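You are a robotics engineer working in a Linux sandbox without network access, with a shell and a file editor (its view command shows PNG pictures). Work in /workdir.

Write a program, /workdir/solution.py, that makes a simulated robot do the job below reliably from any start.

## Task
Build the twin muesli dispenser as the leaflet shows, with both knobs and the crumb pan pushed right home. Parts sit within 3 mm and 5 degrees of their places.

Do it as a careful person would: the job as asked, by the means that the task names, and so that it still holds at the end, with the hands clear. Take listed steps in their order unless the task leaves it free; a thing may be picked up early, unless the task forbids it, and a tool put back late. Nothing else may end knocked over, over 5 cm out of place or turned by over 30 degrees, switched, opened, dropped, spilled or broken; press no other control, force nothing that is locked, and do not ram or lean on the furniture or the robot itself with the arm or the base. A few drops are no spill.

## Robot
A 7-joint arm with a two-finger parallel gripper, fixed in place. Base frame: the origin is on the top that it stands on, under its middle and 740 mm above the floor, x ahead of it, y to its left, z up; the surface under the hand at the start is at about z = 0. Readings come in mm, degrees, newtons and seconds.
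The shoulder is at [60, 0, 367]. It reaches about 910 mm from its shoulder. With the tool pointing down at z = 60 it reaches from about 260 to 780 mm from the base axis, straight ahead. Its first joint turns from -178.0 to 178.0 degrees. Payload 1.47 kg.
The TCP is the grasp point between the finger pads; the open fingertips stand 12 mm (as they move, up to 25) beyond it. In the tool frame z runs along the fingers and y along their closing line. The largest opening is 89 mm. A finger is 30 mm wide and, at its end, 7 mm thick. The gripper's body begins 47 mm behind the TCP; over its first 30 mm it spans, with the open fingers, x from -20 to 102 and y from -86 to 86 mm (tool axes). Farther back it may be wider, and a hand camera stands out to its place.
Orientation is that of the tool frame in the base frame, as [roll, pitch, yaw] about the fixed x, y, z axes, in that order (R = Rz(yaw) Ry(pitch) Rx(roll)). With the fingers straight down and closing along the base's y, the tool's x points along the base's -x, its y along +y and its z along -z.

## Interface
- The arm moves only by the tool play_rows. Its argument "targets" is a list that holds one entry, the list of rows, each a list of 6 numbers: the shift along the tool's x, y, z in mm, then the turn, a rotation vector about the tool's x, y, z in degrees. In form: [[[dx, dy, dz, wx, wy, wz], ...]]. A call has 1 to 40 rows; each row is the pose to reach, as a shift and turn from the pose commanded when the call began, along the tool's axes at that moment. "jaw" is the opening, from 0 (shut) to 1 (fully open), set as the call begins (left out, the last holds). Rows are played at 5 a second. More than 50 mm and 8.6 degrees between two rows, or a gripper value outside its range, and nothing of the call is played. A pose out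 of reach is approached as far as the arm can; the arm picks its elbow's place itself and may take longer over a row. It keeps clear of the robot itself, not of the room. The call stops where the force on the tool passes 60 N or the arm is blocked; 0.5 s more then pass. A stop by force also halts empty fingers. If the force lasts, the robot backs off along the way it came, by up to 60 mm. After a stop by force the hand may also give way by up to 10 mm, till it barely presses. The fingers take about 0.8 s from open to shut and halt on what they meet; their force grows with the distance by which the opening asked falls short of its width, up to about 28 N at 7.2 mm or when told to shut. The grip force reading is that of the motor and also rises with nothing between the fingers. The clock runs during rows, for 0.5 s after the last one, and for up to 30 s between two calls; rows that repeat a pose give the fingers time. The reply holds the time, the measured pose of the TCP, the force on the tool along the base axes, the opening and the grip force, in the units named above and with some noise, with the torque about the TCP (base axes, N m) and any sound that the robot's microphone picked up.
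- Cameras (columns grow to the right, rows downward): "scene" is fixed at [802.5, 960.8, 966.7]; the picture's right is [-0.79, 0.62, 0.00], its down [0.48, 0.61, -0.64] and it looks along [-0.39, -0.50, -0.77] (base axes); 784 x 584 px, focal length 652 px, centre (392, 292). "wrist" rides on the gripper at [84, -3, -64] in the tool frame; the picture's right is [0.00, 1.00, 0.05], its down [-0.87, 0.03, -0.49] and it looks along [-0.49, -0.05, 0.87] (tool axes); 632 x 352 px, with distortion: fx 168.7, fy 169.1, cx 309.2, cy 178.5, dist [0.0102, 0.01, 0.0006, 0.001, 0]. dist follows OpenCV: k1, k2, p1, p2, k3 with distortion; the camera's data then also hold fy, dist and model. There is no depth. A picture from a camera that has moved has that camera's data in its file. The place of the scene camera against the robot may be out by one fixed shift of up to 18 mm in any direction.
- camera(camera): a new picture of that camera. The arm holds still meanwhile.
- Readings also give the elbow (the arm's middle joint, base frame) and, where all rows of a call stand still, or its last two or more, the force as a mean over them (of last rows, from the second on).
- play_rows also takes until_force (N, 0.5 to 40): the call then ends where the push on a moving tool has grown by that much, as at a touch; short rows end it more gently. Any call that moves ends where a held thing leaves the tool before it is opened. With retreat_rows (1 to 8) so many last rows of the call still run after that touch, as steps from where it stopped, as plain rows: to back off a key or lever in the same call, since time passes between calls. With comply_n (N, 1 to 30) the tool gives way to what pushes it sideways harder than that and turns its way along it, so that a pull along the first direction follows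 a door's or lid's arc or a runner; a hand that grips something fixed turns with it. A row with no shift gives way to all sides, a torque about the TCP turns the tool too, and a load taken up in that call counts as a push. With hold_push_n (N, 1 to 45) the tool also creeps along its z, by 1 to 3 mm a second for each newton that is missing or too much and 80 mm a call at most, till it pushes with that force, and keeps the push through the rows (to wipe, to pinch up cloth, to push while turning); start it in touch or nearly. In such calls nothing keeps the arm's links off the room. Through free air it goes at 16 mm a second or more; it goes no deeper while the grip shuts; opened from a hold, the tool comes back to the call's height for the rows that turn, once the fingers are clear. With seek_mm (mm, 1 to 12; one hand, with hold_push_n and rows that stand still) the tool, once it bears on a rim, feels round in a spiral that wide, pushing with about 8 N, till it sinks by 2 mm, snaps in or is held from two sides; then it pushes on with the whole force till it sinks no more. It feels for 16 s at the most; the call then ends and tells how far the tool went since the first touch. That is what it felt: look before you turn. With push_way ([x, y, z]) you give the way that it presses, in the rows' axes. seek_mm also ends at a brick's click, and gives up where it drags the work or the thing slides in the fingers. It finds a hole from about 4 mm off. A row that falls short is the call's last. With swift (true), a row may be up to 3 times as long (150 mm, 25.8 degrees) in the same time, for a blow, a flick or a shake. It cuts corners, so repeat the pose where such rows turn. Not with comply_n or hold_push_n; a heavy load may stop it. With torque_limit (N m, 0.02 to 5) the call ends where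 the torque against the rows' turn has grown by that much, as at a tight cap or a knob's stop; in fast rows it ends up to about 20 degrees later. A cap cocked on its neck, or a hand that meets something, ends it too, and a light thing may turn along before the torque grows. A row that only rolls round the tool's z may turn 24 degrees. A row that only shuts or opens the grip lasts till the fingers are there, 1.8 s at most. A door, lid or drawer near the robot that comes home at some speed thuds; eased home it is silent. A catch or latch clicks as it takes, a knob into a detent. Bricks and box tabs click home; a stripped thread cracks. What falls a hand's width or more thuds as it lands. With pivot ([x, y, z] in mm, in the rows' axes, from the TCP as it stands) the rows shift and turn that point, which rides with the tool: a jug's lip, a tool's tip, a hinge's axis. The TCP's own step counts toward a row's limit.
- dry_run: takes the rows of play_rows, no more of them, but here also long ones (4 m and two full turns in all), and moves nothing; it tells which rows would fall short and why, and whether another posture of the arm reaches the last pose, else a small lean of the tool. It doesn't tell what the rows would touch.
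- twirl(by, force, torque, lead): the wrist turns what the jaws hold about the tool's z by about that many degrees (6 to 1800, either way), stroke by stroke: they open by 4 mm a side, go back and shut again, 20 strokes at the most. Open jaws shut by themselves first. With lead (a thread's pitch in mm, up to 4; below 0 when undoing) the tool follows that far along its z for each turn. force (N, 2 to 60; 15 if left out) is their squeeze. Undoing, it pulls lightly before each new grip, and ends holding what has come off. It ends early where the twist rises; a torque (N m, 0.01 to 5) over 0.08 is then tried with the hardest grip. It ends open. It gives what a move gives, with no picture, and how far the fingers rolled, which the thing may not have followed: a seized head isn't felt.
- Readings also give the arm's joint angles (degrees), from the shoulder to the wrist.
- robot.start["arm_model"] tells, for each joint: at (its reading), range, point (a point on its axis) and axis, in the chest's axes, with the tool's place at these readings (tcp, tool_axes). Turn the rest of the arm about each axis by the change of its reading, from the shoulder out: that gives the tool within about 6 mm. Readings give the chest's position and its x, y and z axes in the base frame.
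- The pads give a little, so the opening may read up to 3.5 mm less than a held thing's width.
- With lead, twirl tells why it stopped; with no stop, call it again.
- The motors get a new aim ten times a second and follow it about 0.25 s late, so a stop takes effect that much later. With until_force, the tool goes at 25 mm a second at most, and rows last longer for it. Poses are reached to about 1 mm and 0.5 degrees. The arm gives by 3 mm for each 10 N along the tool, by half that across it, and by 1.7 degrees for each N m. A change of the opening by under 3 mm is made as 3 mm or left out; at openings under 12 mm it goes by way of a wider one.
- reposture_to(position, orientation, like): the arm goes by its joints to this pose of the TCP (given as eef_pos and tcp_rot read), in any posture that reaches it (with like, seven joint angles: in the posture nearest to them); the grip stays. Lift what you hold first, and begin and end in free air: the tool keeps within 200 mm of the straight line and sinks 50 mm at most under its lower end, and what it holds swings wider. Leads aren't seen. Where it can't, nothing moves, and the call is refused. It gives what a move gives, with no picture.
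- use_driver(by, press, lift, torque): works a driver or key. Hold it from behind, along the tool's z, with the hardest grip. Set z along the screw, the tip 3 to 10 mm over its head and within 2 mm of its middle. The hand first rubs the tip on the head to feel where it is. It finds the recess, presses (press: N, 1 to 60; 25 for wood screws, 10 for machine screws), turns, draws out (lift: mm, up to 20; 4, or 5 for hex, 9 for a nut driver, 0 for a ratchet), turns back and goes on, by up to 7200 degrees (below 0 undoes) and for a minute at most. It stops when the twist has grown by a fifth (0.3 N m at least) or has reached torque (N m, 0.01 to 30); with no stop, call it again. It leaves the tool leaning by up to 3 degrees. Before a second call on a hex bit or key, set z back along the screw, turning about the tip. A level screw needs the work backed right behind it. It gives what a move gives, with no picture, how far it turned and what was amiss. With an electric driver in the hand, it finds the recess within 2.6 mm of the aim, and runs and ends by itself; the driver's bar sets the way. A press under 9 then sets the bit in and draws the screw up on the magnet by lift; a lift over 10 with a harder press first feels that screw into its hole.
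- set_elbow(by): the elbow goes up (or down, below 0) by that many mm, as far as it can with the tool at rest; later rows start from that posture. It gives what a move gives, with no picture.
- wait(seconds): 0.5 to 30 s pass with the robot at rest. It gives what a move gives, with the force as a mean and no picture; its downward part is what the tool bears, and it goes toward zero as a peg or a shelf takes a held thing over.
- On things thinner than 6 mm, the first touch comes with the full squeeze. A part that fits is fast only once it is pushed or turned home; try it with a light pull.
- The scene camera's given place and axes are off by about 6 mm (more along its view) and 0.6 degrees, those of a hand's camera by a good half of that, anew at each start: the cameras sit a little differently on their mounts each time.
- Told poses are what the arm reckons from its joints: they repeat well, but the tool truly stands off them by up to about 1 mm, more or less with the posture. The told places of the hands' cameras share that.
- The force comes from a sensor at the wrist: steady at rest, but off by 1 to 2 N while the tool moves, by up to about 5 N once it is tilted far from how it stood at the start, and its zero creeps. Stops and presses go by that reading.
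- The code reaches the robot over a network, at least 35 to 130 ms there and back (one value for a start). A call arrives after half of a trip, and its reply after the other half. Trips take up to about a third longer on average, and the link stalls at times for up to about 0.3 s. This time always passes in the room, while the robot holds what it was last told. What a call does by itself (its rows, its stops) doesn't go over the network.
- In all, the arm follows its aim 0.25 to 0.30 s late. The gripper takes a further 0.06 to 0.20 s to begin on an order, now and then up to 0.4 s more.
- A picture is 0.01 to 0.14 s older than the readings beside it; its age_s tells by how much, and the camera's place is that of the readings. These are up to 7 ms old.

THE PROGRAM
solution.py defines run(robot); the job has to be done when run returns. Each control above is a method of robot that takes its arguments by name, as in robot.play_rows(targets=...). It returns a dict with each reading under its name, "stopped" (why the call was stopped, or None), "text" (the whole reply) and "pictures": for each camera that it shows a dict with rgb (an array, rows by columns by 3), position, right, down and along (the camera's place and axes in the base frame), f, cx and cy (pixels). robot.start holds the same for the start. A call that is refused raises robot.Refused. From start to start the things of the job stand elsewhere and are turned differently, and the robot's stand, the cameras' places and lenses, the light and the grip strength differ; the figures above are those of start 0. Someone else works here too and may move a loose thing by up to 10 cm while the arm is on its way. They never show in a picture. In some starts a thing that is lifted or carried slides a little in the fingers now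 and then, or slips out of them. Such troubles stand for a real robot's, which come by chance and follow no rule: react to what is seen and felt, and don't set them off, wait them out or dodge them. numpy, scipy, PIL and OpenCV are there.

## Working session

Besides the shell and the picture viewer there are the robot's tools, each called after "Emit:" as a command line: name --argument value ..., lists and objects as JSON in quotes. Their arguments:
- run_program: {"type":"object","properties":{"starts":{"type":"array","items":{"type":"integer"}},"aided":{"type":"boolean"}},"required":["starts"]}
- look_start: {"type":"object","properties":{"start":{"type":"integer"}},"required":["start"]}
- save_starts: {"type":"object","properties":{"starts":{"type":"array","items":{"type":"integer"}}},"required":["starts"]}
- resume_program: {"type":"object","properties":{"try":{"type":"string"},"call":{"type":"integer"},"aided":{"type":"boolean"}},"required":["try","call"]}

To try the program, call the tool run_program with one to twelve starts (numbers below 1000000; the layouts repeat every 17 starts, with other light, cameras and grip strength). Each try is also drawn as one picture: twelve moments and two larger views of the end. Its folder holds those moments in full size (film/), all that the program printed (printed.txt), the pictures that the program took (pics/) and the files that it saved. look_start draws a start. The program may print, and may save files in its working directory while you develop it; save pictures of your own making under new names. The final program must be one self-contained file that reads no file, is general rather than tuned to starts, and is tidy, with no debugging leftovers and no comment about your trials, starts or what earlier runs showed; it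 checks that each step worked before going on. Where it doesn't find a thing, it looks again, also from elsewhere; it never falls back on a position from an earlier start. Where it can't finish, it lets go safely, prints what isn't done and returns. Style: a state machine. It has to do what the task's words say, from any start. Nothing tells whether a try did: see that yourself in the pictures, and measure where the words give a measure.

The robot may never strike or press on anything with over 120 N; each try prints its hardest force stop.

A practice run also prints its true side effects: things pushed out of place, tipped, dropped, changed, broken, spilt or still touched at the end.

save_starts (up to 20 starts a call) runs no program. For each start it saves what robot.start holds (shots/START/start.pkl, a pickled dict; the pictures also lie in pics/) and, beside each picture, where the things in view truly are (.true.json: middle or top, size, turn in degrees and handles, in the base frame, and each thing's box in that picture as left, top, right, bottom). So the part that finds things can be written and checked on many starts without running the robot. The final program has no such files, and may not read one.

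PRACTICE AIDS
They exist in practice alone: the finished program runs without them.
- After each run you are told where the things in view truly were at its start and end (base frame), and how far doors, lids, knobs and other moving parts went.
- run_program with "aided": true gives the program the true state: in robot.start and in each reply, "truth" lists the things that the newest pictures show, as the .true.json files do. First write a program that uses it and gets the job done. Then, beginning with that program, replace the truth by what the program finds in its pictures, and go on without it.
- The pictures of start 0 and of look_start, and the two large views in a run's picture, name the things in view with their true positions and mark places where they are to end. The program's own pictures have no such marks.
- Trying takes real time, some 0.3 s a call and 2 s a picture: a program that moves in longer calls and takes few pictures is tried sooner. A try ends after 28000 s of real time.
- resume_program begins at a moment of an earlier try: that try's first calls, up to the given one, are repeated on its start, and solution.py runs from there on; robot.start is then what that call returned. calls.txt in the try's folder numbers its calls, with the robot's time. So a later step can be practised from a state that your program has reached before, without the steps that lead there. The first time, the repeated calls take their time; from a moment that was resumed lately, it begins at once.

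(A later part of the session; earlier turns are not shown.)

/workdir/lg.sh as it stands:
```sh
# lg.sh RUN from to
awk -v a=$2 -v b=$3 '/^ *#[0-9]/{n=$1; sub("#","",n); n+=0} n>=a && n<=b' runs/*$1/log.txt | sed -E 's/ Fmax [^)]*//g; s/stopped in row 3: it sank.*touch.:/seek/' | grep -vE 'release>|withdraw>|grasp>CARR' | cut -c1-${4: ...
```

```bash
cd /workdir && ls runs/040_start93 | head; ls runs/040_start93/film; cat rp.py; cat x_log.py; sh lg.sh 040_start93 0 100000 160 | tail -40
```

```text
calls.txt
film
film.png
log.pkl
log.txt
pics
printed.txt
solution.py
00_0s.png
01_251s.png
02_587s.png
03_827s.png
04_969s.png
05_1057s.png
06_1128s.png
07_1172s.png
08_1299s.png
09_1423s.png
10_1532s.png
11_1615s.png
from tr import *
class Replay:
    def __init__(s,run):
        s.run=run=glob.glob(f'runs/*{run}')[0] if not run.startswith('runs') else run
        s.L=pickle.load(open(f'{run}/log.pkl','rb')); s.r=Fake(); s.r.start=s.L['start']; s.arm=Arm(s.r); s.shots={x['n']:x for x in s.L['shots']}
    def view(s,n):
        x=s.shots[n]; a=s.arm; a.pose,a.joints,a.gap=x['pose'],x['joints'],x['gap']
        s.r.pic=loadpic(sorted(glob.glob(f"{s.run}/pics/*.png"),key=lambda f:int(os.path.basename(f).split('_')[0]))[2+list(s.shots).index(n)]); return a.look(x['cam'])
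    def world(s,n):
        x=s.shots[n]; s.arm.mounts.update(x['mounts']); w=World(s.arm.mounts); w.things=[Thing(*t) for t in x['things']]; w.stand=w.things[0] if w.things else None
        for k,i in x.get('seated',{}).items(): w.seated[k]=w.things[i]
        return w,(w.things[x['part']] if x['part'] is not None else None)
    def truth(s,n,size): return [x for x in (true_thing(t,size) for t in s.shots[n]['truth'] or []) if x]
    def list(s): print(' '.join(f"{n}:{x['state'][:4]}"+('*' if x['cam']=='scene' else '') for n,x in s.shots.items()))
    def show(s,ns,out='v/a.png',cols=2,k=1,over=True):
        ims=[]
        for n in ns:
            w,p=s.world(n); v=s.view(n); ims.append(draw(v,w.things if over else [],w.things,k))
        mont(ims,cols,out,labels=ns)
if __name__=='__main__':
    R=Replay(sys.argv[1])
    if len(sys.argv)>2: R.show([abs(int(a)) for a in sys.argv[2:]],over=int(sys.argv[2])>0)
    else: R.list()
# ---- DEV logging
import pickle,re,time
np.set_printoptions(precision=1,suppress=True,linewidth=200)
_print=print; _log=open('log.txt','w',buffering=1)
def print(*a):
    _print(*a,file=_log)
    if str(a[0])[:1] not in '# ' and 'dropped' not in a[0]: _print(*a)
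LOG=dict(shots=[]); J=[None,'']
NAMES={'crumb pan':'pan','paddle wheel':'wheel','portion knob':'knob','hopper lid':'lid','dispenser stand':'stand','parts rest':'rest','hopper holder':'holder'}
def six(T): return np.r_[T[:3,3],turn_vector(T)]
class Spy:
    def __init__(s,r): s.r=r; s.start=r.start; s.Refused=r.Refused; s.n=0
    def __getattr__(s,k):
        def f(**a):
            j=J[0]
            try: o=getattr(s.r,k)(**a); s.n+=1
            except s.Refused as e: print("    refused",k,e,j.arm.joints.round(),np.round(a.get("like",0))); raise
            if k=='camera':
                w=j.world; arm=j.arm
                LOG['shots'].append(dict(n=s.n,cam=a['camera'],state=J[1],pose=arm.pose,joints=arm.joints,gap=arm.gap,truth=o.get('truth'),hold=j.hold,step=j.step and j.step.label,
                    part=w.things.index(j.part) if j.part in w.things else None,things=[(t.name,t.pose,t.size) for t in w.things],mounts=dict(arm.mounts),seated={k:w.things.index(t) for k,t in w.seated.items()}))
            else:
                extra={x:o[x] for x in o if x not in ('stopped','text','clock','eef_pos','tcp_rot','force','wrist_torque','finger_gap','grip_force','joint angles','elbow','truth','pictures','chest position','chest axes') and 'mean' not in x and 'joints allow' not in x and 'stopped in' not in x and 'played' not in x}
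                if o['stopped'] or extra: print(f'    #{s.n} {k}',(o['stopped'] or '')[:70],extra or '','F',o.get('force'))
            return o
        return f
NOTE=[]
def true_thing(t,size):
    n=NAMES.get(t['name'],t['name'])
    if n not in SHAPES: return None
    R=turn(z=t['yaw'])
    if n=='leaflet': size=t['size'][0]/443
    if n=='hopper' and t['tilt']>45:
        h=t['foot_top_z'][1]-t['foot_top_z'][0]; R=R@(turn(x=-90) if h<98*size else turn(y=90))
    if n=='holder' and t['tilt']>100: R=R@DOWN
    return Thing(n,shift(*t['centre'])@R@shift(*-SHAPES[n].body.middle*size),size)
def judge(w):
    T=[t for x in LOG['shots'][-40 if J[1]=='search' else -2:] for t in x['truth'] or [] if 'centre' in t]; o=[]
    for t in w.things:
        d=min([length(t.middle-x['centre']) for x in T if NAMES.get(x['name'],x['name'])==t.name]+[999])
        if d>4 and t.name not in('leaflet','holder') or t.score<.5 and t.shape.grips and J[1]=='search': o.append(f"{t.name}:{d:.0f}mm|{t.score*100:.0f}")
    return ' '.join(o)+f' missing {w.missing()}'
def f1(v): return ','.join(f'{round(float(x),1)+0:g}' if abs(x)<9.9 else f'{x:.0f}' for x in v)
def spy_state(name):
    f=getattr(Job,name)
    def g(s):
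        J[:]=s,name; t=time.process_time(); a=s.arm; x=''; r=None
        try: r=f(s); return r
        finally:
            if name=='choose' and s.plan and r==State.APPROACH: x=f"== {s.step.label if s.step else 'park '+s.part.name} cost {s.plan.cost:.0f} w{s.plan.grip.width:.0f} lean {lean(s.plan.pick.contact):.0f},{lean(s.plan.put.contact):.0f}"
            if name=='search' or name=='approach' and not r: x=judge(s.world)
            if name=='grasp': x=f"gap {a.gap}"
            if name=='insert' and s.hold is not None: x=f"off {f1(((a.pose@inverse(s.hold))-s.goal)[:3,3]@s.world.stand.pose[:3,:3])}"
            print(f"#{a.robot.n} {name}>{r and r.name[:4]} {x} "+' '.join(NOTE)+(f" cpu{time.process_time()-t:.0f}" if time.process_time()-t>6 else '')); NOTE.clear()
            if name in('check','recover','survey','search'): LOG['start']=a.robot.start; pickle.dump(LOG,open('log.pkl','wb'))
    setattr(Job,name,g)
def spy_fit(name):
    f=getattr(World,name)
    def g(s,*a,**k):
        t=s.stand if 'stand' in name else a[0]; p=s.seat(a[1]) if 'seat' in name else t.pose; m=t.at(p).middle; r=f(s,*a,**k)
        R=J[0].arm.pose[:3,:3] if 'held' in name else s.stand.pose[:3,:3]
        if 'held' in name: t=t.at(s.seen)
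        q=min((t.pose@w for w in t.shape.twins),key=lambda q:apart(p,q)[1])
        d=np.r_[(t.middle-m)@R,turn_vector(q@inverse(p))@R]
        NOTE.append(f"{name[7:] or t.name[:4]}[{f1(d[[0,2,4]] if 'held' in name else d if 'seat' in name else d[[0,1,5]])}|{float(r)*100:.0f}]"); return r
    setattr(World,name,g)
for _s in ('follow','follow_held','follow_stand','follow_seated'): spy_fit(_s)
_creep=Job.creep
def creep(s,end,way,free,*x,**kw):
    a=s.arm; take=a.take; tr=[]; R=s.world.stand.pose[:3,:3]
    def t(*k): take(*k); tr.append(np.r_[(a.pose[:3,3]-end)@R,(a.force-free)@R])
    a.take=t; r='?'
    try: r=_creep(s,end,way,free,*x,**kw); return r
    finally:
        del a.take; LOG.setdefault('creeps',[]).append((a.robot.n,s.step and s.step.label,np.array(tr)))
        if tr: NOTE.append(f"creep({f1([r]) if isinstance(r,float) else r} Fmax {f1(abs(np.array(tr))[:,3:].max(0))})")
Job.creep=creep
for _s in State:
    if hasattr(Job,_s.name.lower()): spy_state(_s.name.lower())
def final(j):
    import resource
    T=j.arm.robot.r.camera(camera='scene').get('truth') or []; w=j.world; o=[]
    T=T+[t for x in LOG['shots'][-6:] for t in x['truth'] or []]
    st=[t for t in T if 'stand' in t['name']]
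    if st:
        S=shift(*st[0]['centre']-w.stand.middle)@w.stand.pose
        for s in [s for s in STEPS if s.label in w.seated]:
            m=Thing(s.part,w.stand.at(S).frame(s.seat),w.stand.size).middle
            c=[t for t in T if NAMES.get(t['name'],t['name'])==s.part]
            if not c: o.append(s.label+' unseen'); continue
            t=min(c,key=lambda t:length(m-t['centre'])); d=(t['centre']-m)@S[:3,:3]; a=(t['yaw']-st[0]['yaw']+90)%180-90; tl=(t['tilt']+45)%90-45
            if length(d)>2.4 or abs(a)>2 or abs(tl)>2: o.append(f"{s.label}[{f1(d)};{a:.0f},{tl:.0f}]")
    print('END',*o,'mem',resource.getrusage(resource.RUSAGE_SELF).ru_maxrss//1000)
_sway=World.sway
def sway(s,t,*a):
    r=_sway(s,t,*a); NOTE.append(f"sway {r:.1f}/{[x['tilt'] for x in LOG['shots'][-1]['truth'] or [] if x['name']==t.name]}"); return r
World.sway=sway
_centre=Job.centre
def centre(s,f):
    _centre(s,f); NOTE.append(f"centre({f1(np.array(s.walls)-np.mean(s.walls[:2]))})")
Job.centre=centre
_seek=Arm.seek
def seek(s,way):
    p=s.pose; _seek(s,way); NOTE.append(f"SEEK({f1((s.pose-p)[:3,3])})")
Arm.seek=seek
def run(robot):
    try: Job(Spy(robot)).run()
    finally:
        try: final(J[0])
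        except Exception as e: print('judge failed',repr(e))
        LOG['start']=robot.start; pickle.dump(LOG,open('log.pkl','wb'))
#698 check>CHOO  stand[-0.2,-0.1,-0.1|73] seated[-0.3,1.7,-1.3,5.1,-0.2,1|55] seated[-0.2,-0.8,-0.7,1.1,0,0.9|56]
#698 choose>APPR == right knob cost 34 w31 lean 0,0 
#712 approach>GRAS  knob[-0.1,-0.1,0|55] knob[0,0.1,-0.3|65] knob[0.1,0.1,-0.1|49]
#722 carry>THRE  held[0.3,3.7,5.9|41] stand[-0.1,0.5,0|70] held[-0.1,-0.3,-0.5|52] stand[0,0.3,-0.1|63] stand[-0.1,0,0|70]
#746 thread>RELE  creep(-2) held[0,0.2,0|35] stand[0.4,1.3,0.5|71]
#752 check>CHOO  stand[0.1,-0.5,0|74] seated[-0.5,-0.4,-1.4,1.5,0,-0.6|56]
#752 choose>REVI  
#762 revisit>STEA  stand[0,-0.1,-0.1|70]
#763 steady>WITH  sway -0.8/[0]
#768 check>CHOO  stand[-0.1,0.1,0|73] seated[0.5,-0.6,0.8,-0.5,0.9,0.3|64]
#768 choose>REVI  
#778 revisit>STEA  stand[0.4,-0.1,0|73]
#779 steady>WITH  sway 0.1/[0]
#784 check>CHOO  stand[-0.1,-0.1,0.1|76] seated[-1,-0.5,-0.2,-0.6,0.1,-0.3|70]
#784 choose>APPR == right hopper cost 2 w3 lean 0,0 
#792 approach>None stand:999mm|0 rest:269mm|62 missing [] hopp[-0.1,0.1,0|48] hopp[0,0,0|7] cpu9
APPROACH: the hopper is not where it was
#793 recover>CHOO  
#793 choose>APPR == right hopper cost 2 w3 lean 0,0 
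#805 approach>GRAS  hopp[-0.5,-0.7,-0.8|47] hopp[-0.2,-0.1,0|52] hopp[0,0,0|52]
#818 carry>LOWE  held[0,0,0.2|43] stand[0,0.2,-0.2|69] held[0,-0.3,-0.1|47] stand[0.1,-0.1,0.1|70] stand[0,0,-0.1|66]
    #829 play_rows seek [-1.2, 0.1, -10.7]} F [0.8, 0.2, -0.9]
#831 lower>RELE  creep(11) SEEK(-1.3,0.1,-11) creep(0.6)
#837 check>CHOO  stand[-0.1,0,0|72] seated[1.3,0.7,0.7,0.1,0,0.1|45]
#837 choose>None   cpu154
CHOOSE: there is no way to take the hopper
#838 recover>SEAR  
#878 search>CHOO hopper:2mm|45 hopper:1mm|50 missing []  cpu196
#878 choose>None   cpu157
CHOOSE: there is no way to take the hopper
#878 recover>SEAR  
#922 search>CHOO hopper:2mm|45 hopper:1mm|49 missing []  cpu202
#922 choose>None   cpu159
CHOOSE: there is no way to take the hopper
#922 recover>SEAR  
#957 search>CHOO hopper:2mm|45 hopper:1mm|49 missing []  cpu200
#957 choose>FINI   cpu160
Not fitted: left hopper, left lid, right lid
#958 finish>DONE  
END right wheel[-2,2.1,0.7;0,0] mem 859
```

```bash
cd /workdir && cat src/25_robot.py src/40_arm.py
```

```text
# --------------------------------------------------------------------------
# The robot's own shape and kinematics
# --------------------------------------------------------------------------

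WIDEST = 88.8


def fingertip(gap):
    """How far the fingertips stand beyond the TCP at this opening."""
    return np.sqrt(55**2 - (gap / 2 - 8.95) ** 2) - 30.04


def finger_solids(gap):
    tip, half, solids = fingertip(gap), gap / 2, []
    for side in (-1, 1):
        for half_x, start, end, inner, outer in ((16, 41, 0, 0.9, 6.9), (8, 48, 8, 6.9, 13.9)):
            plate = loft(*[oblong(half_x, (start - end) / 2, side * (half + y), 4) for y in (inner, outer)])
            solids.append(plate[:, [0, 2, 1]] + (0, 0, tip - (start + end) / 2))
    return solids


@functools.lru_cache(maxsize=None)
def hand_body(gap, lens=None):
    """The gripper, with room to spare except on the fingers; with `lens`, its fittings too."""
    tip, half, solids = fingertip(gap), gap / 2, finger_solids(gap)
    out, back = np.interp(gap, (0, 44, 89), (54, 75, 88)), np.interp(gap, (0, 44, 89), (-41, -52, -72))
    links = [(13, -76), (half + 3, tip - 42), (half + 17, tip - 39), (half + 35, tip - 57),
             (out, back + 7), (out, back - 12), (44, -100)]
    solids += [np.array([(x, side * y, z) for y, z in links for x in (-16.5, 16.5)]) for side in (-1, 1)]
    solids += [loft(oblong(28, 42, -46), oblong(39, 54, -95), oblong(39, 54, -155)),
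               loft(circle(44, -155, 8), oblong(20, 56, -160), oblong(20, 56, -185), circle(46, -290, 8))]
    if lens:
        solids += [box(-62, -28, -19, 19, -130, -77), box(-12, 31, -18, 18, -42, 8) + lens,
                   loft(box(-5, 15, -10, 10, -42, -20) + lens, box(30, 42, -10, 10, -135, -110))]
    return Body(solids)


@functools.lru_cache(maxsize=None)
def hand_skin(gap, lens):
    return hand_body(gap, lens).skin(18)


def rod(a, b, radius):
    ball = unit(np.array([p for p in itertools.product((-1.0, 0, 1), repeat=3) if any(p)])) * radius
    return loft(ball + a, ball + b)


PEDESTAL = Thing("pedestal", SAME, body=Body(
    [box(-140, 147, -134, 213, 65, 101), loft(circle(46, 100, 8), circle(46, 900, 8)) + (-100, 170, 0)]))


class Chain:
    """The arm's kinematics.  Its methods take any number of postures at once."""

    def __init__(self, start):
        model, chest = start["arm_model"], placed(start["chest position"], start["chest axes"])
        self.zero, self.tool = np.array(model["at"]), chest @ placed(model["tcp"], model["tool_axes"])
        self.low, self.high = np.transpose(model["range"]) + [[5], [-5]]
        self.points = carry(chest, model["point"])
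        self.axes = unit(np.array(model["axis"]) @ chest[:3, :3].T)
        self.crossers = np.array([np.cross(np.eye(3), axis) for axis in self.axes])
        self.shoulder = self.points[0]

    def place(self, joints):
        """The tool's pose, and a point on each joint's axis with that axis."""
        angles = np.radians(joints - self.zero)[..., None, None]
        links = np.tile(np.eye(4), joints.shape + (1, 1))
        links[..., :3, :3] += (np.sin(angles) * self.crossers
                               + (1 - np.cos(angles)) * (self.crossers @ self.crossers))
        links[..., :3, 3] = self.points - (links[..., :3, :3] @ self.points[..., None])[..., 0]
        for k in range(1, 7):
            links[..., k, :, :] = links[..., k - 1, :, :] @ links[..., k, :, :]
        points = (links[..., :3, :3] @ self.points[..., None])[..., 0] + links[..., :3, 3]
        return links[..., 6, :, :] @ self.tool, points, (links[..., :3, :3] @ self.axes[..., None])[..., 0]

    def solve(self, pose, joints, rounds=25):
        """The postures next to `joints` that reach the pose, and which of them do."""
        for _ in range(rounds):
            tool, points, axes = self.place(joints)
            twist = Rotation.from_matrix(pose[:3, :3] @ tool[..., :3, :3].swapaxes(-1, -2)).as_rotvec()
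            error = np.concatenate([(pose[:3, 3] - tool[..., :3, 3]) / 300, twist], -1)
            reached = length(error) < 2e-3
            if reached.all():
                break
            slopes = np.concatenate([np.cross(axes, tool[..., None, :3, 3] - points) / 300, axes], -1)
            step = slopes @ np.linalg.solve(slopes.swapaxes(-1, -2) @ slopes + 1e-3 * np.eye(6),
                                            error[..., None])
            step = np.degrees(step[..., 0])
            joints = joints + step / np.maximum(1, np.abs(step).max(-1, keepdims=True) / 25)
            joints[..., 6] = wrap(joints[..., 6])
            joints[..., :6] = np.clip(joints[..., :6], self.low[:6], self.high[:6])
        return joints, reached & (joints[..., 6] > self.low[6]) & (joints[..., 6] < self.high[6])

    def postures(self, pose):
        """The postures that reach a pose, the easiest first."""
        wrist = carry(pose, (0, 0, -247)) - self.shoulder
        if length(wrist) > 725:
            return []
        bearing = self.bearing(carry(pose, (0, 0, -120)))
        roll = wrap(bearing + 90 - np.degrees(np.arctan2(-pose[1, 1], -pose[0, 1])))
        seeds = [(bearing + swivel, 25, -swivel, 135, flip, bend, wrap(roll - flip)) for swivel in (0, -50, 50)
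                 for flip, bend in ((0, 40), (-90, 10), (90, 10), (-160, -15), (160, -15))]
        joints, reached = self.solve(pose, np.array(seeds, float))
        return sorted(joints[reached], key=self.strain)

    def follow(self, poses, joints):
        """The postures along a path, as far as the arm can follow it smoothly."""
        postures = []
        for pose in poses:
            after, reached = self.solve(pose, joints, 8)
            if not reached or np.abs(after - joints).max() > 20:
                break
            joints = after
            postures.append(joints)
        return postures

    def strain(self, joints):
        """How awkward a posture is: twisted, or close to the end of a joint."""
        room = np.minimum(joints - self.low, self.high - joints) - (0, 0, 0, 25 * (joints[3] < 90), 0, 0, 0)
        return (np.abs(joints) @ (0, 0, 0.12, 0, 0.06, 0, 0.01) + 15 * (abs(joints[4]) > 100)
                + 0.7 * np.maximum(0, 15 - room).sum())

    def bearing(self, point):
        return np.degrees(np.arctan2(*(point - self.shoulder)[1::-1]))

    def around(self, bearing, radius, height):
        """A level frame at this place, its x pointing away from the shoulder."""
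        return shift(*self.shoulder[:2]) @ turn(z=bearing) @ shift(radius, 0, height)

    def limbs(self, joints):
        """The upper arm, the elbow, the forearm and the wrist, each as (one end, the other, radius)."""
        tool, points, axes = self.place(joints)
        shoulder, _, upper, elbow, wrist = np.moveaxis(points, -2, 0)[:5]
        forearm = wrist - 330 * axes[..., 4, :]
        return [(shoulder, upper, 60), (elbow, forearm, 70), (forearm, wrist, 62),
                (wrist, tool[..., :3, 3] - 247 * tool[..., :3, 2], 62)]
# --------------------------------------------------------------------------
# Moving the arm
# --------------------------------------------------------------------------

class Stuck(Exception):
    """A move that cannot be made, or was cut short."""


def pose_of(reply):
    pose = shift(*reply["eef_pos"])
    pose[:3, :3] = Rotation.from_euler("xyz", reply["tcp_rot"], degrees=True).as_matrix()
    return pose


class Arm:
    """The robot's controls.  `pose` is where the tool is, `aim` where it was told to be."""

    def __init__(self, robot):
        self.robot = robot
        self.take(robot.start, pose_of(robot.start))
        self.chain = Chain(robot.start)
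        lens = carry(inverse(self.pose), robot.start["pictures"]["wrist"]["position"])
        self.lens = tuple(lens.round())
        self.mounts = {"wrist": np.eye(4), "scene": np.eye(4)}

    def take(self, reply, aim):
        """Keeps a call's readings, and raises Stuck if it did not get to its aim."""
        self.pose, self.joints = pose_of(reply), np.array(reply["joint angles"], float)
        self.gap, self.force = reply["finger_gap"], np.array(reply["force"], float)
        self.aim = aim
        if reply["stopped"] or max(apart(aim, self.pose)) > 8:
            if reply["stopped"] or length(self.force) < 12:  # or else the arm only gives
                self.aim = self.pose
            raise Stuck(reply["stopped"] or "the arm fell short")

    def rows(self, poses):
        steps = [inverse(self.aim) @ pose for pose in poses]
        return [[step[:3, 3].tolist() + turn_vector(step).tolist() for step in steps]]

    def trace(self, poses, **options):
        """Goes through the poses, one a row."""
        poses = poses + poses[-1:]
        for first in range(0, len(poses), 40):
            batch = poses[first:first + 40]
            self.take(self.robot.play_rows(targets=self.rows(batch), **options), batch[-1])

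    def move(self, target, step=30.0, **options):
        """Goes straight to the target, `step` mm a row."""
        self.trace(between(self.aim, target, step), **options)

    def move_by(self, offset, step=30.0, **options):
        self.move(shift(*offset) @ self.aim, step, **options)

    def inch(self, offset, arrived):
        """Repeats a tiny step, a limited number of times, until `arrived()` holds."""
        for _ in range(16):
            if not arrived():
                self.move_by(offset)

    def settle(self, target):
        """Goes the last bit to the target, making up for the play in the joints."""
        for _ in range(3):
            if max(apart(target, self.pose)) > 0.35:
                self.move(target @ inverse(self.pose) @ self.aim, 6)

    def swing(self, joints, pose=None):
        """Goes by the joints to a posture, in legs that are short enough to be foreseen."""
        pose = self.chain.place(joints)[0] if pose is None else pose
        stops, last = [(joints, pose)], self.joints
        while stops:
            joints, pose = stops[-1]
            stride = np.abs((joints - last) / (55, 55, 55, 55, 60, 60, 130)).max()
            if stride < 1:
                angles = Rotation.from_matrix(pose[:3, :3]).as_euler("xyz", degrees=True)
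                try:
                    self.take(self.robot.reposture_to(position=pose[:3, 3].tolist(),
                                                      orientation=angles.tolist(), like=joints.tolist()), pose)
                    last = stops.pop()[0]
                    continue
                except self.robot.Refused:
                    if stride < 0.15:
                        self.move(pose)
                        last = stops.pop()[0]
                        continue
            halfway = (joints + last) / 2
            stops.append((halfway, self.chain.place(halfway)[0]))

    def seek(self, way):
        """Presses lightly along `way` and feels round until the held part sinks in."""
        reply = self.robot.play_rows(targets=self.rows([self.aim] * 3), hold_push_n=5, seek_mm=4,
                                     push_way=(way @ self.aim[:3, :3]).tolist())
        self.take({**reply, "stopped": None}, pose_of(reply))

    def open_to(self, gap):
        """Sets the opening and waits for the fingers."""
        self.trace([self.aim] * 5, jaw=float(np.clip(gap / WIDEST, 0, 1)))

    def look(self, camera):
        """A new picture, with the parts of the robot that may be in its way."""
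        parts = [Thing("hand", self.pose, body=hand_body(round(self.gap))), PEDESTAL]
        limbs = [rod(self.chain.shoulder * (1, 1, 0.4), self.chain.shoulder, 65)]
        if camera == "scene":
            parts[0].body = hand_body(round(self.gap), self.lens)
            limbs += [rod(*limb) for limb in self.chain.limbs(self.joints)]
        parts.append(Thing("arm", SAME, body=Body(limbs)))
        return View(self.robot.camera(camera=camera)["pictures"][camera], camera, self.mounts, parts)
```

View /workdir/runs/040_start93/film.png

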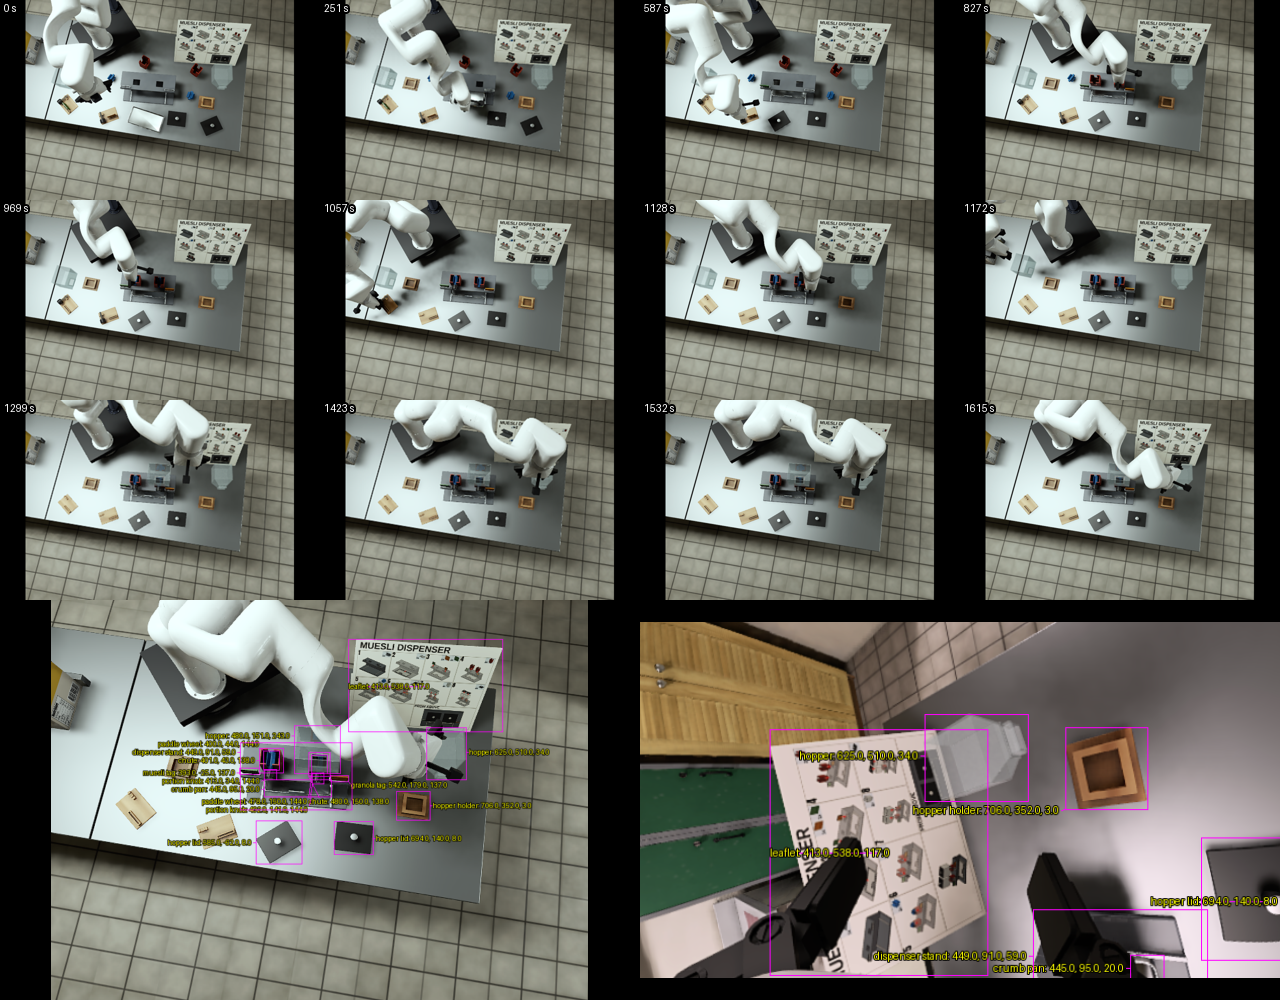

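```bash
cd /workdir && export OMP_NUM_THREADS=1 OPENBLAS_NUM_THREADS=1; cat tr.py; python3 rp.py 040_start93 | tr ' ' '\n' | awk -F: '$1>780 && $1<880' | tr '\n' ' '
```

```text
from dev import *
NAMES={'crumb pan':'pan','paddle wheel':'wheel','portion knob':'knob','hopper lid':'lid','dispenser stand':'stand','parts rest':'rest','hopper holder':'holder'}
def true_thing(t,size):
    n=NAMES.get(t['name'],t['name'])
    if n not in SHAPES: return None
    R=turn(z=t['yaw'])
    if n=='leaflet': size=t['size'][0]/443
    if n=='hopper' and t['tilt']>45:
        h=t['foot_top_z'][1]-t['foot_top_z'][0]; R=R@(turn(x=-90) if h<98*size else turn(y=90))
    if n=='holder' and t['tilt']>100: R=R@DOWN
    return Thing(n,shift(*t['centre'])@R@shift(*-SHAPES[n].body.middle*size),size)
def truths(lists):
    T={}
    for l in lists:
        for t in l or []: T[(t['name'],round(t['centre'][0]/30),round(t['centre'][1]/30))]=t
    size=[t for t in T.values() if 'stand' in t['name']][0]['size'][0]/320
    out=[]
    for t in T.values():
        x=true_thing(t,size)
        if x and not any(o.name==x.name and length(o.middle-x.middle)<10 for o in out): out.append(x)
    return out
class Fake:
    def camera(s,camera): return dict(pictures={camera:s.pic})
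def load(run):
    D=pickle.load(open(f'runs/{run}/survey.pkl','rb')); r=Fake(); r.start=D['start']; arm=Arm(r); V=[]
    for s in D['shots']:
        arm.pose,arm.joints,arm.gap,r.pic=s['pose'],s['joints'],s['gap'],s['pic']; V.append(arm.look(s['cam']))
    T=[s['truth'] for s in D['shots']]
    return arm,V,truths(T) if any(T) else None
def err(t,T):
    c=[x for x in T if x.name==t.name]
    if not c: return np.full(3,999.),999
    x=min(c,key=lambda x:length(x.middle-t.middle))
    return t.middle-x.middle,min(apart(t.pose@w,x.pose)[1] for w in t.shape.twins)
def loadw(run):
    arm,V,T=load(run); L,m=pickle.load(open(f'runs/{run}/world.pkl','rb')); arm.mounts.update(m)
    w=World(arm.mounts); w.things=[Thing(*x) for x in L]; w.stand=w.things[0]; return arm,V,T,w
def patch(v,t,size=150,pad=1.25):
    p=v.project(t.middle)[0]; r=max(length(v.project(t.world(t.body.corners))[0]-p).max()*pad,8); k=size/2/r
    return cv2.warpAffine(v.rgb[:,:,::-1],np.array([[k,0,size/2-k*p[0]],[0,k,size/2-k*p[1]]]),(size,size),flags=cv2.INTER_CUBIC)
def topview(things,centre,half=260,size=420,extra=()):
    im=np.full((size,size,3),255,np.uint8); k=size/2/half
    P=lambda p:np.rint(np.stack([(p[:,1]-centre[1])*k+size/2,(p[:,0]-centre[0])*k+size/2],1)).astype(np.int32)
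    col=dict(chute=(0,0,220),wheel=(220,80,0),hopper=(180,180,0),rest=(0,150,200),holder=(0,150,200),hand=(0,160,0))
    for t in [PEDESTAL,*things,*extra]:
        for s in t.body.solids: cv2.polylines(im,[cv2.convexHull(P(t.world(s)))],True,col.get(t.name,(60,60,60)),1,cv2.LINE_AA)
    cv2.circle(im,tuple(map(int,P(np.array([[60.,0]]))[0])),int(50*k),(0,0,0),2); return im
def world_of(i):
    g=sorted(glob.glob(f'runs/*_start{i}/survey.pkl'))
    if g: arm,V,T=load(g[0].split('/')[1])
    else:
        r=Fake(); r.start=pickle.load(open(f'runs/021_start{i+34}/log.pkl','rb'))['start']; arm=Arm(r)
        T=[Thing(*x) for x in pickle.load(open(f'runs/021_start{i+34}/world.pkl','rb'))[0]]
    st=[t for t in T if t.name=='stand'][0]
    for t in T:
        if i%17==8 and t.name=='hopper' and t.pose[2,2]<.5: t.pose=shift(*t.middle)@HALF_TURN@shift(*-t.middle)@t.pose
    if not any(t.name=='leaflet' for t in T): T.append(Thing('leaflet',st.pose@shift(378,289),1))
    return arm,T,st
781:with 783:chec 784:chec* 788:appr 789:appr* 791:appr 792:appr* 796:appr 797:appr* 799:appr 805:appr 814:carr 815:carr* 817:carr 818:carr* 834:with 836:chec 837:chec* 843:sear 849:sear 851:sear 853:sear 856:sear 859:sear 860:sear* 862:sear 864:sear 866:sear 868:sear 869:sear* 874:sear 877:sear 878:sear* 
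```

```bash
cd /workdir && export OMP_NUM_THREADS=1 OPENBLAS_NUM_THREADS=1; python3 rp.py 040_start93 788 789 791 792 796 799
```

```text
(no output)
```

View /workdir/v/a.png

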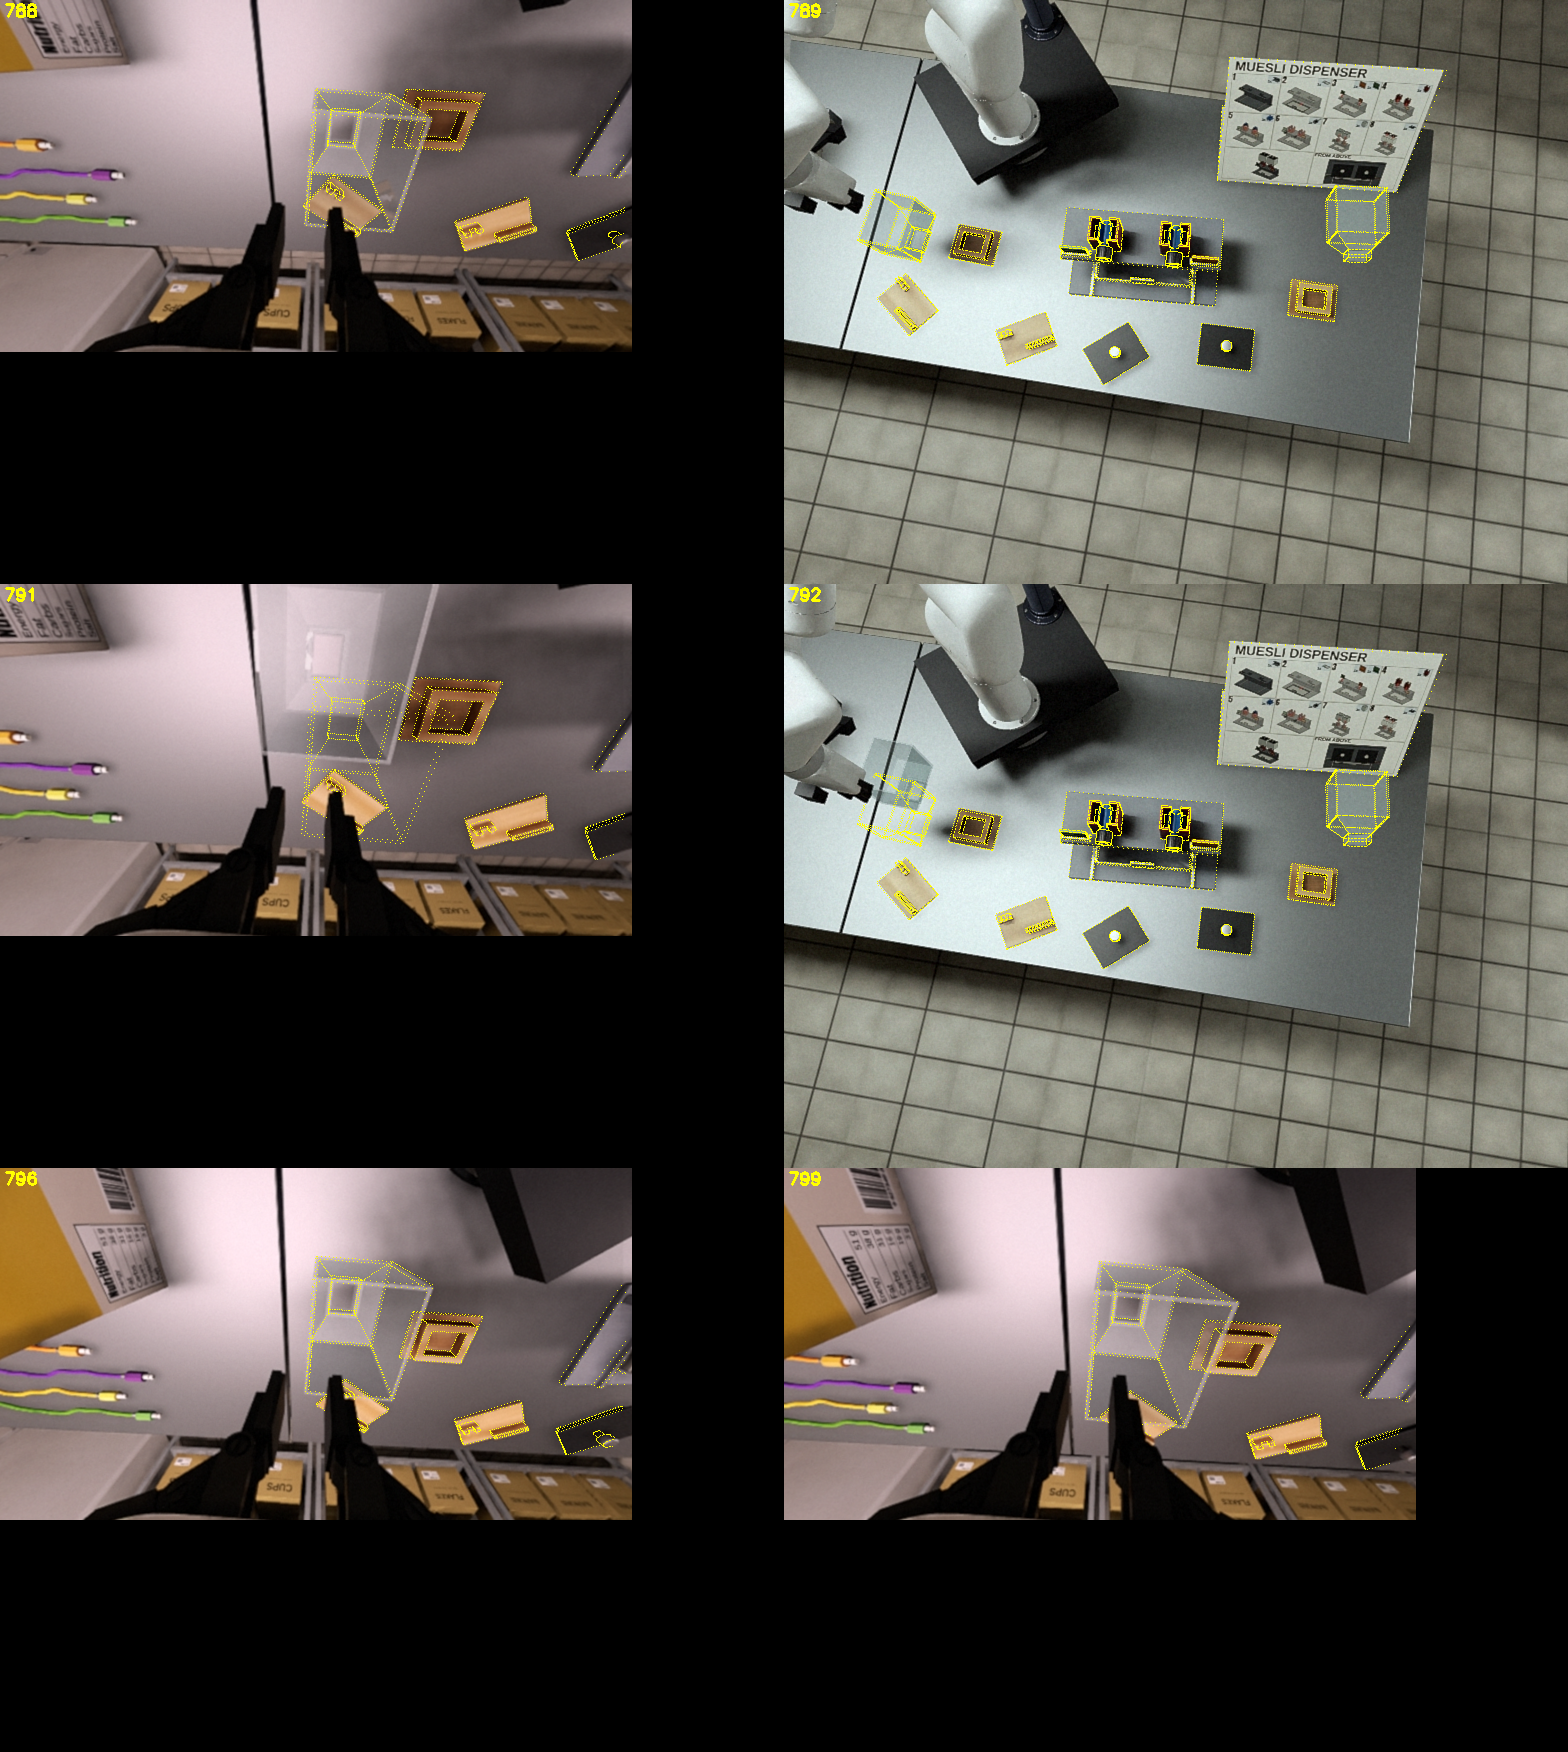

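```bash
cd /workdir && cat x_resume.py x_t.py; cat dev.py; cat src/10_geometry.py | sed -n 1,110p
```

```text
# ---- DEV: rebuild the Job from a log, and go on in a given state
def rebuild(robot,run,n):
    L=pickle.load(open(f'/workdir/runs/{run}/log.pkl','rb')); x=[s for s in L['shots'] if s['n']<=n][-1]
    now=robot.start; spy=Spy(robot); spy.start=L['start']; spy.n=n; j=Job(spy); J[0]=j; j.arm.take({**now,'stopped':None},pose_of(now))
    j.arm.mounts.update(x['mounts']); w=j.world; w.things=[Thing(*t) for t in x['things']]; w.stand=w.things[0]; w.scene_known=True
    w.seated={k:w.things[i] for k,i in x['seated'].items()}; j.hold=x['hold']; j.part=w.things[x['part']] if x['part'] is not None else None
    j.step=next((s for s in STEPS if s.label==x['step']),None)
    w.footprints=[Thing(*t).world(SHAPES[t[0]].body.corners) for t in next(s for s in L['shots'] if s['state']=='approach')['things']]
    if j.hold is not None:
        g=j.part.shape.grips[0]._replace(width=j.arm.gap+1); goal=min(w.goals(j.step),key=lambda g:apart(g,j.arm.pose@inverse(j.hold))[1])
        put=j.strategy.planner(j.part).visit(j.part.at(goal),j.hold,g.width,w.legs(j.step)); j.plan=Plan(0,j.part,goal,g,j.hold,j.hold,put,put)
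    return j
def go(j,state,until):
    while state is not State.DONE and not until(j,state):
        try: state=getattr(j,state.name.lower())()
        except Stuck as e: print(f'{state.name}: {e}'); j.troubles[len(j.world.seated)]+=1; state=State.RECOVER
def run(robot):
    j=rebuild(robot,'031_start41',689); j.world.dropped.add('knob')
    go(j,State.THREAD,lambda j,s:s is State.CHOOSE or s is State.RECOVER)
import glob,pickle,json,os,sys,time,types
import numpy as np, cv2
from mont import mont
np.set_printoptions(precision=2,suppress=True,linewidth=200)
def source(): return '\n\n'.join(open(f).read() for f in sorted(glob.glob('/workdir/src/*.py')))
for _f in sorted(glob.glob('/workdir/src/*.py')): exec(compile(open(_f).read(),_f,'exec'),globals())
def loadpic(png):
    d={k:(np.array(v) if isinstance(v,list) else v) for k,v in json.load(open(png[:-4]+'.json')).items()}
    d['rgb']=cv2.imread(png)[:,:,::-1].copy(); return d
def draw(view,things,others=(),s=2,crop=None,pad=25,col=(0,255,255)):
    im=cv2.resize(view.rgb[:,:,::-1],None,fx=s,fy=s,interpolation=cv2.INTER_CUBIC); al=[]
    for t in things:
        _,px,n=view.edge_points(t,others); al.append(px)
        for p in ((px+.5)*s-.5).round().astype(int): im[p[1]:p[1]+1+(s>2.5),p[0]:p[0]+1+(s>2.5)]=col
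    al=np.vstack(al) if al else []
    if crop and len(al):
        lo=np.maximum(al.min(0)-pad,0); hi=al.max(0)+pad
        im=im[int(lo[1]*s):int(hi[1]*s),int(lo[0]*s):int(hi[0]*s)]
    return im
def drawfit(view,things,others=(),size=420,pad=12):
    al=np.vstack([view.edge_points(t,others)[1] for t in things])
    if not len(al): return np.zeros((10,10,3),np.uint8)
    return draw(view,things,others,min(6,size/(np.ptp(al,axis=0).max()+2*pad)),True,pad)
# --------------------------------------------------------------------------
# Poses and solids
# --------------------------------------------------------------------------

def shift(x=0.0, y=0.0, z=0.0):
    pose = np.eye(4)
    pose[:3, 3] = x, y, z
    return pose


def turn(x=0.0, y=0.0, z=0.0):
    """The turn by a rotation vector."""
    pose = np.eye(4)
    pose[:3, :3] = cv2.Rodrigues(np.radians([x, y, z]).astype(float))[0]
    return pose


def placed(position, axes):
    """The pose with this origin and these x, y and z axes."""
    pose = shift(*position)
    pose[:3, :3] = Rotation.from_matrix(np.transpose(axes)).as_matrix()
    return pose


def inverse(pose):
    return np.linalg.inv(pose)


def carry(pose, points):
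    return np.asarray(points, float) @ pose[:3, :3].T + pose[:3, 3]


def turn_vector(pose):
    return Rotation.from_matrix(pose[:3, :3]).as_rotvec(degrees=True)


def heading(pose):
    return np.degrees(np.arctan2(pose[1, 0], pose[0, 0]))


def wrap(angle):
    return (angle + 180.0) % 360.0 - 180.0


def length(vectors):
    return np.linalg.norm(vectors, axis=-1)


def unit(vectors):
    return vectors / np.maximum(length(vectors), 1e-9)[..., None]


def apart(a, b):
    """Distance and angle between two poses."""
    cosine = (np.sum(a[:3, :3] * b[:3, :3]) - 1) / 2
    return length(a[:3, 3] - b[:3, 3]), np.degrees(np.arccos(np.clip(cosine, -1, 1)))


def between(a, b, step, degrees=8.0):
    """Evenly spaced poses after a, up to b."""
    distance, angle = apart(a, b)
    count = int(max(1, np.ceil(distance / step - 1e-6), np.ceil(angle / degrees)))
    vector = turn_vector(inverse(a) @ b)
    return [shift(*(b[:3, 3] - a[:3, 3]) * k / count) @ a @ turn(*vector * k / count)
            for k in range(1, count + 1)]


def box(x0, x1, y0, y1, z0, z1):
    return np.array(list(itertools.product((x0, x1), (y0, y1), (z0, z1))), float)


def oblong(half_x, half_y, z, corner=0.0):
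    """The corners of a level rectangle, rounded if `corner` gives a radius."""
    angles = np.radians(np.linspace(0, 90, 6) if corner else [0])
    return np.array([(sx * (half_x - corner + corner * np.cos(a)),
                      sy * (half_y - corner + corner * np.sin(a)), z)
                     for sx in (-1, 1) for sy in (-1, 1) for a in angles])


def circle(radius, z, sides=32):
    angles = np.arange(sides) * 2 * np.pi / sides
    return np.column_stack([radius * np.cos(angles), radius * np.sin(angles), np.full(sides, z)])


def loft(*rings):
    return np.vstack(rings)


def walls(low, high, thickness):
    """The four walls of a tube between two rectangles, each (half x, half y, z)."""
    solids = []
    for axis, side in itertools.product((0, 1), (-1, 1)):
        rings = loft(*[oblong(x - inset, y - inset, z)
                       for x, y, z in (low, high) for inset in (0, thickness)])
        solids.append(rings[rings[:, axis] * side > 0])
    return solids


class Body:
    """A union of convex solids, each given by its corners."""

    def __init__(self, solids):
        self.solids = [np.asarray(solid, float) for solid in solids]
        self.hulls = [ConvexHull(solid) for solid in self.solids]
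        faces = [hull.equations[np.unique(hull.equations.round(3), axis=0, return_index=True)[1]]
                 for hull in self.hulls]
        self.planes = np.vstack(faces)
        self.first_plane = np.cumsum([0] + [len(f) for f in faces[:-1]])
        self.corners = np.vstack(self.solids)
        self.wrapping = np.unique(ConvexHull(self.corners).equations.round(3), axis=0)
```

```bash
cd /workdir && grep -A4 -E "hopper cost [0-9]+ w[345][0-9]" runs/*/log.txt | grep -v approach | cut -c1-190 | grep -v "^--" | head -70
```

```text
runs/024_start42/log.txt:#630 choose>APPR == park hopper cost 69 w48 lean 21,15  cpu19
runs/024_start42/log.txt-#645 grasp>None gap 68.1 
runs/024_start42/log.txt-GRASP: the fingers did not close on the hopper
runs/024_start42/log.txt-#647 recover>CHOO  
runs/024_start42/log.txt:#647 choose>APPR == park hopper cost 70 w48 lean 15,0  cpu19
runs/024_start42/log.txt-#662 grasp>None gap 68.1 
runs/024_start42/log.txt-GRASP: the fingers did not close on the hopper
runs/024_start42/log.txt-#664 recover>CHOO  
runs/024_start42/log.txt:#664 choose>APPR == park hopper cost 73 w48 lean 15,0  cpu19
runs/024_start42/log.txt-#675 grasp>None gap 67.6 
runs/024_start42/log.txt-GRASP: the fingers did not close on the hopper
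runs/024_start42/log.txt-#677 recover>CHOO  
runs/024_start42/log.txt:#677 choose>APPR == park hopper cost 77 w48 lean 21,15  cpu20
runs/024_start42/log.txt-#692 grasp>None gap 68.9 
runs/024_start42/log.txt-GRASP: the fingers did not close on the hopper
runs/024_start42/log.txt-#694 recover>CHOO  
runs/024_start42/log.txt:#694 choose>APPR == park hopper cost 67 w48 lean 15,0  cpu19
runs/024_start42/log.txt-#709 grasp>None gap 68.1 
runs/024_start42/log.txt-GRASP: the fingers did not close on the hopper
runs/024_start42/log.txt-#711 recover>CHOO  
runs/024_start42/log.txt:#711 choose>APPR == park hopper cost 69 w48 lean 21,15  cpu19
runs/024_start42/log.txt-#723 grasp>None gap 68.1 
runs/024_start42/log.txt-GRASP: the fingers did not close on the hopper
runs/024_start42/log.txt-#725 recover>CHOO  
runs/024_start42/log.txt:#725 choose>APPR == park hopper cost 71 w48 lean 15,0  cpu21
runs/024_start42/log.txt-#740 grasp>None gap 68.1 
runs/024_start42/log.txt-GRASP: the fingers did not close on the hopper
runs/024_start42/log.txt-#742 recover>CHOO  
runs/024_start42/log.txt:#742 choose>APPR == park hopper cost 63 w48 lean 15,0  cpu19
runs/024_start42/log.txt-#756 grasp>None gap 68.1 
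runs/024_start42/log.txt-GRASP: the fingers did not close on the hopper
runs/024_start42/log.txt-#758 recover>FINI  
runs/024_start47/log.txt:#151 choose>APPR == park hopper cost 21 w40 lean 0,0  cpu12
runs/024_start47/log.txt-#164 grasp>CARR gap 40.3 
runs/024_start47/log.txt-#170 carry>INSE  held[0,5.3,-0.9|29] held[0,5.2,-0.6|26]
runs/024_start47/log.txt-#190 insert>RELE off -0.2,0.2,-0.6 creep(-0.2 Fmax 0.6,0.6,2.9)
runs/026_start42/log.txt:#649 choose>APPR == park hopper cost 69 w48 lean 21,15  cpu39
runs/026_start42/log.txt-APPROACH: the hopper is not where it was
runs/026_start42/log.txt-#664 recover>CHOO  
runs/026_start42/log.txt:#664 choose>APPR == park hopper cost 21 w38 lean 0,0  cpu63
runs/026_start42/log.txt-APPROACH: the hopper is not where it was
runs/026_start42/log.txt-#668 recover>CHOO  
runs/026_start42/log.txt:#668 choose>APPR == park hopper cost 65 w48 lean 15,0  cpu38
runs/026_start42/log.txt-#683 grasp>CARR gap 55.1 
runs/026_start42/log.txt-#692 carry>INSE  held[0,0,0|27] held[0,-0.1,-0.3|26]
runs/026_start42/log.txt-#701 insert>RELE off -0.2,0.6,10 creep(9.7 Fmax 0.6,0.2,3.7)
runs/031_start53/log.txt:#750 choose>APPR == park hopper cost 25 w47 lean 10,0  cpu24
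runs/031_start53/log.txt-#766 grasp>CARR gap 46.8 
runs/031_start53/log.txt-#772 carry>LOWE  held[0,0,0.1|42] stand[0,0.1,0.1|70] held[0,0.6,0.1|48] stand[0,0.1,0|66]
runs/031_start53/log.txt-#788 lower>RELE  creep(0.2 Fmax 0.4,0.9,4.3)
runs/037_start76/log.txt:#135 choose>APPR == park hopper cost 61 w48 lean 21,15  cpu25
runs/037_start76/log.txt-#149 grasp>CARR gap 48.0 
runs/037_start76/log.txt-    #154 play_rows stopped in row 16: the force on the tool changed by as much as was ask  F [-0.2, -0.1, -1.6]
runs/037_start76/log.txt-#154 carry>None  held[-1,5.9,-7.3|15] stand[-0.2,-0.2,-0.1|66]
runs/037_start76/log.txt:#194 choose>APPR == park hopper cost 23 w38 lean 0,0  cpu62
runs/037_start76/log.txt-APPROACH: the hopper is gone
runs/037_start76/log.txt-#199 recover>SEAR  
runs/037_start76/log.txt-#237 search>CHOO wheel:2mm|47 rest:268mm|60 muesli tag:1mm|44 missing ['hopper']  cpu299
runs/038_start76/log.txt:#123 choose>APPR == park hopper cost 61 w48 lean 21,15  cpu28
runs/038_start76/log.txt-#140 grasp>CARR gap 47.5 
runs/038_start76/log.txt-    #141 reposture_to the held thing left the tool; the commanded pose is now the measured o  F [-0.2, -1.8, 0.5]
runs/038_start76/log.txt-#141 carry>None  
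runs/039_start76/log.txt:#129 choose>APPR == park hopper cost 70 w48 lean 15,0  cpu24
runs/039_start76/log.txt-APPROACH: the hopper is not where it was
runs/039_start76/log.txt-#146 recover>CHOO  
runs/039_start76/log.txt-#146 choose>APPR == park lid cost 50 w22 lean 45,45  cpu17
runs/039_start76/log.txt:#774 choose>APPR == park hopper cost 85 w48 lean 15,0  cpu31
runs/039_start76/log.txt-#792 grasp>CARR gap 48.0 
runs/039_start76/log.txt-    #793 reposture_to  {'heard': 'thud'} F [0.2, 0.6, 1.8]
runs/039_start76/log.txt-    #794 reposture_to  {'heard': 'thud'} F [0.8, -0.3, 0.6]
```

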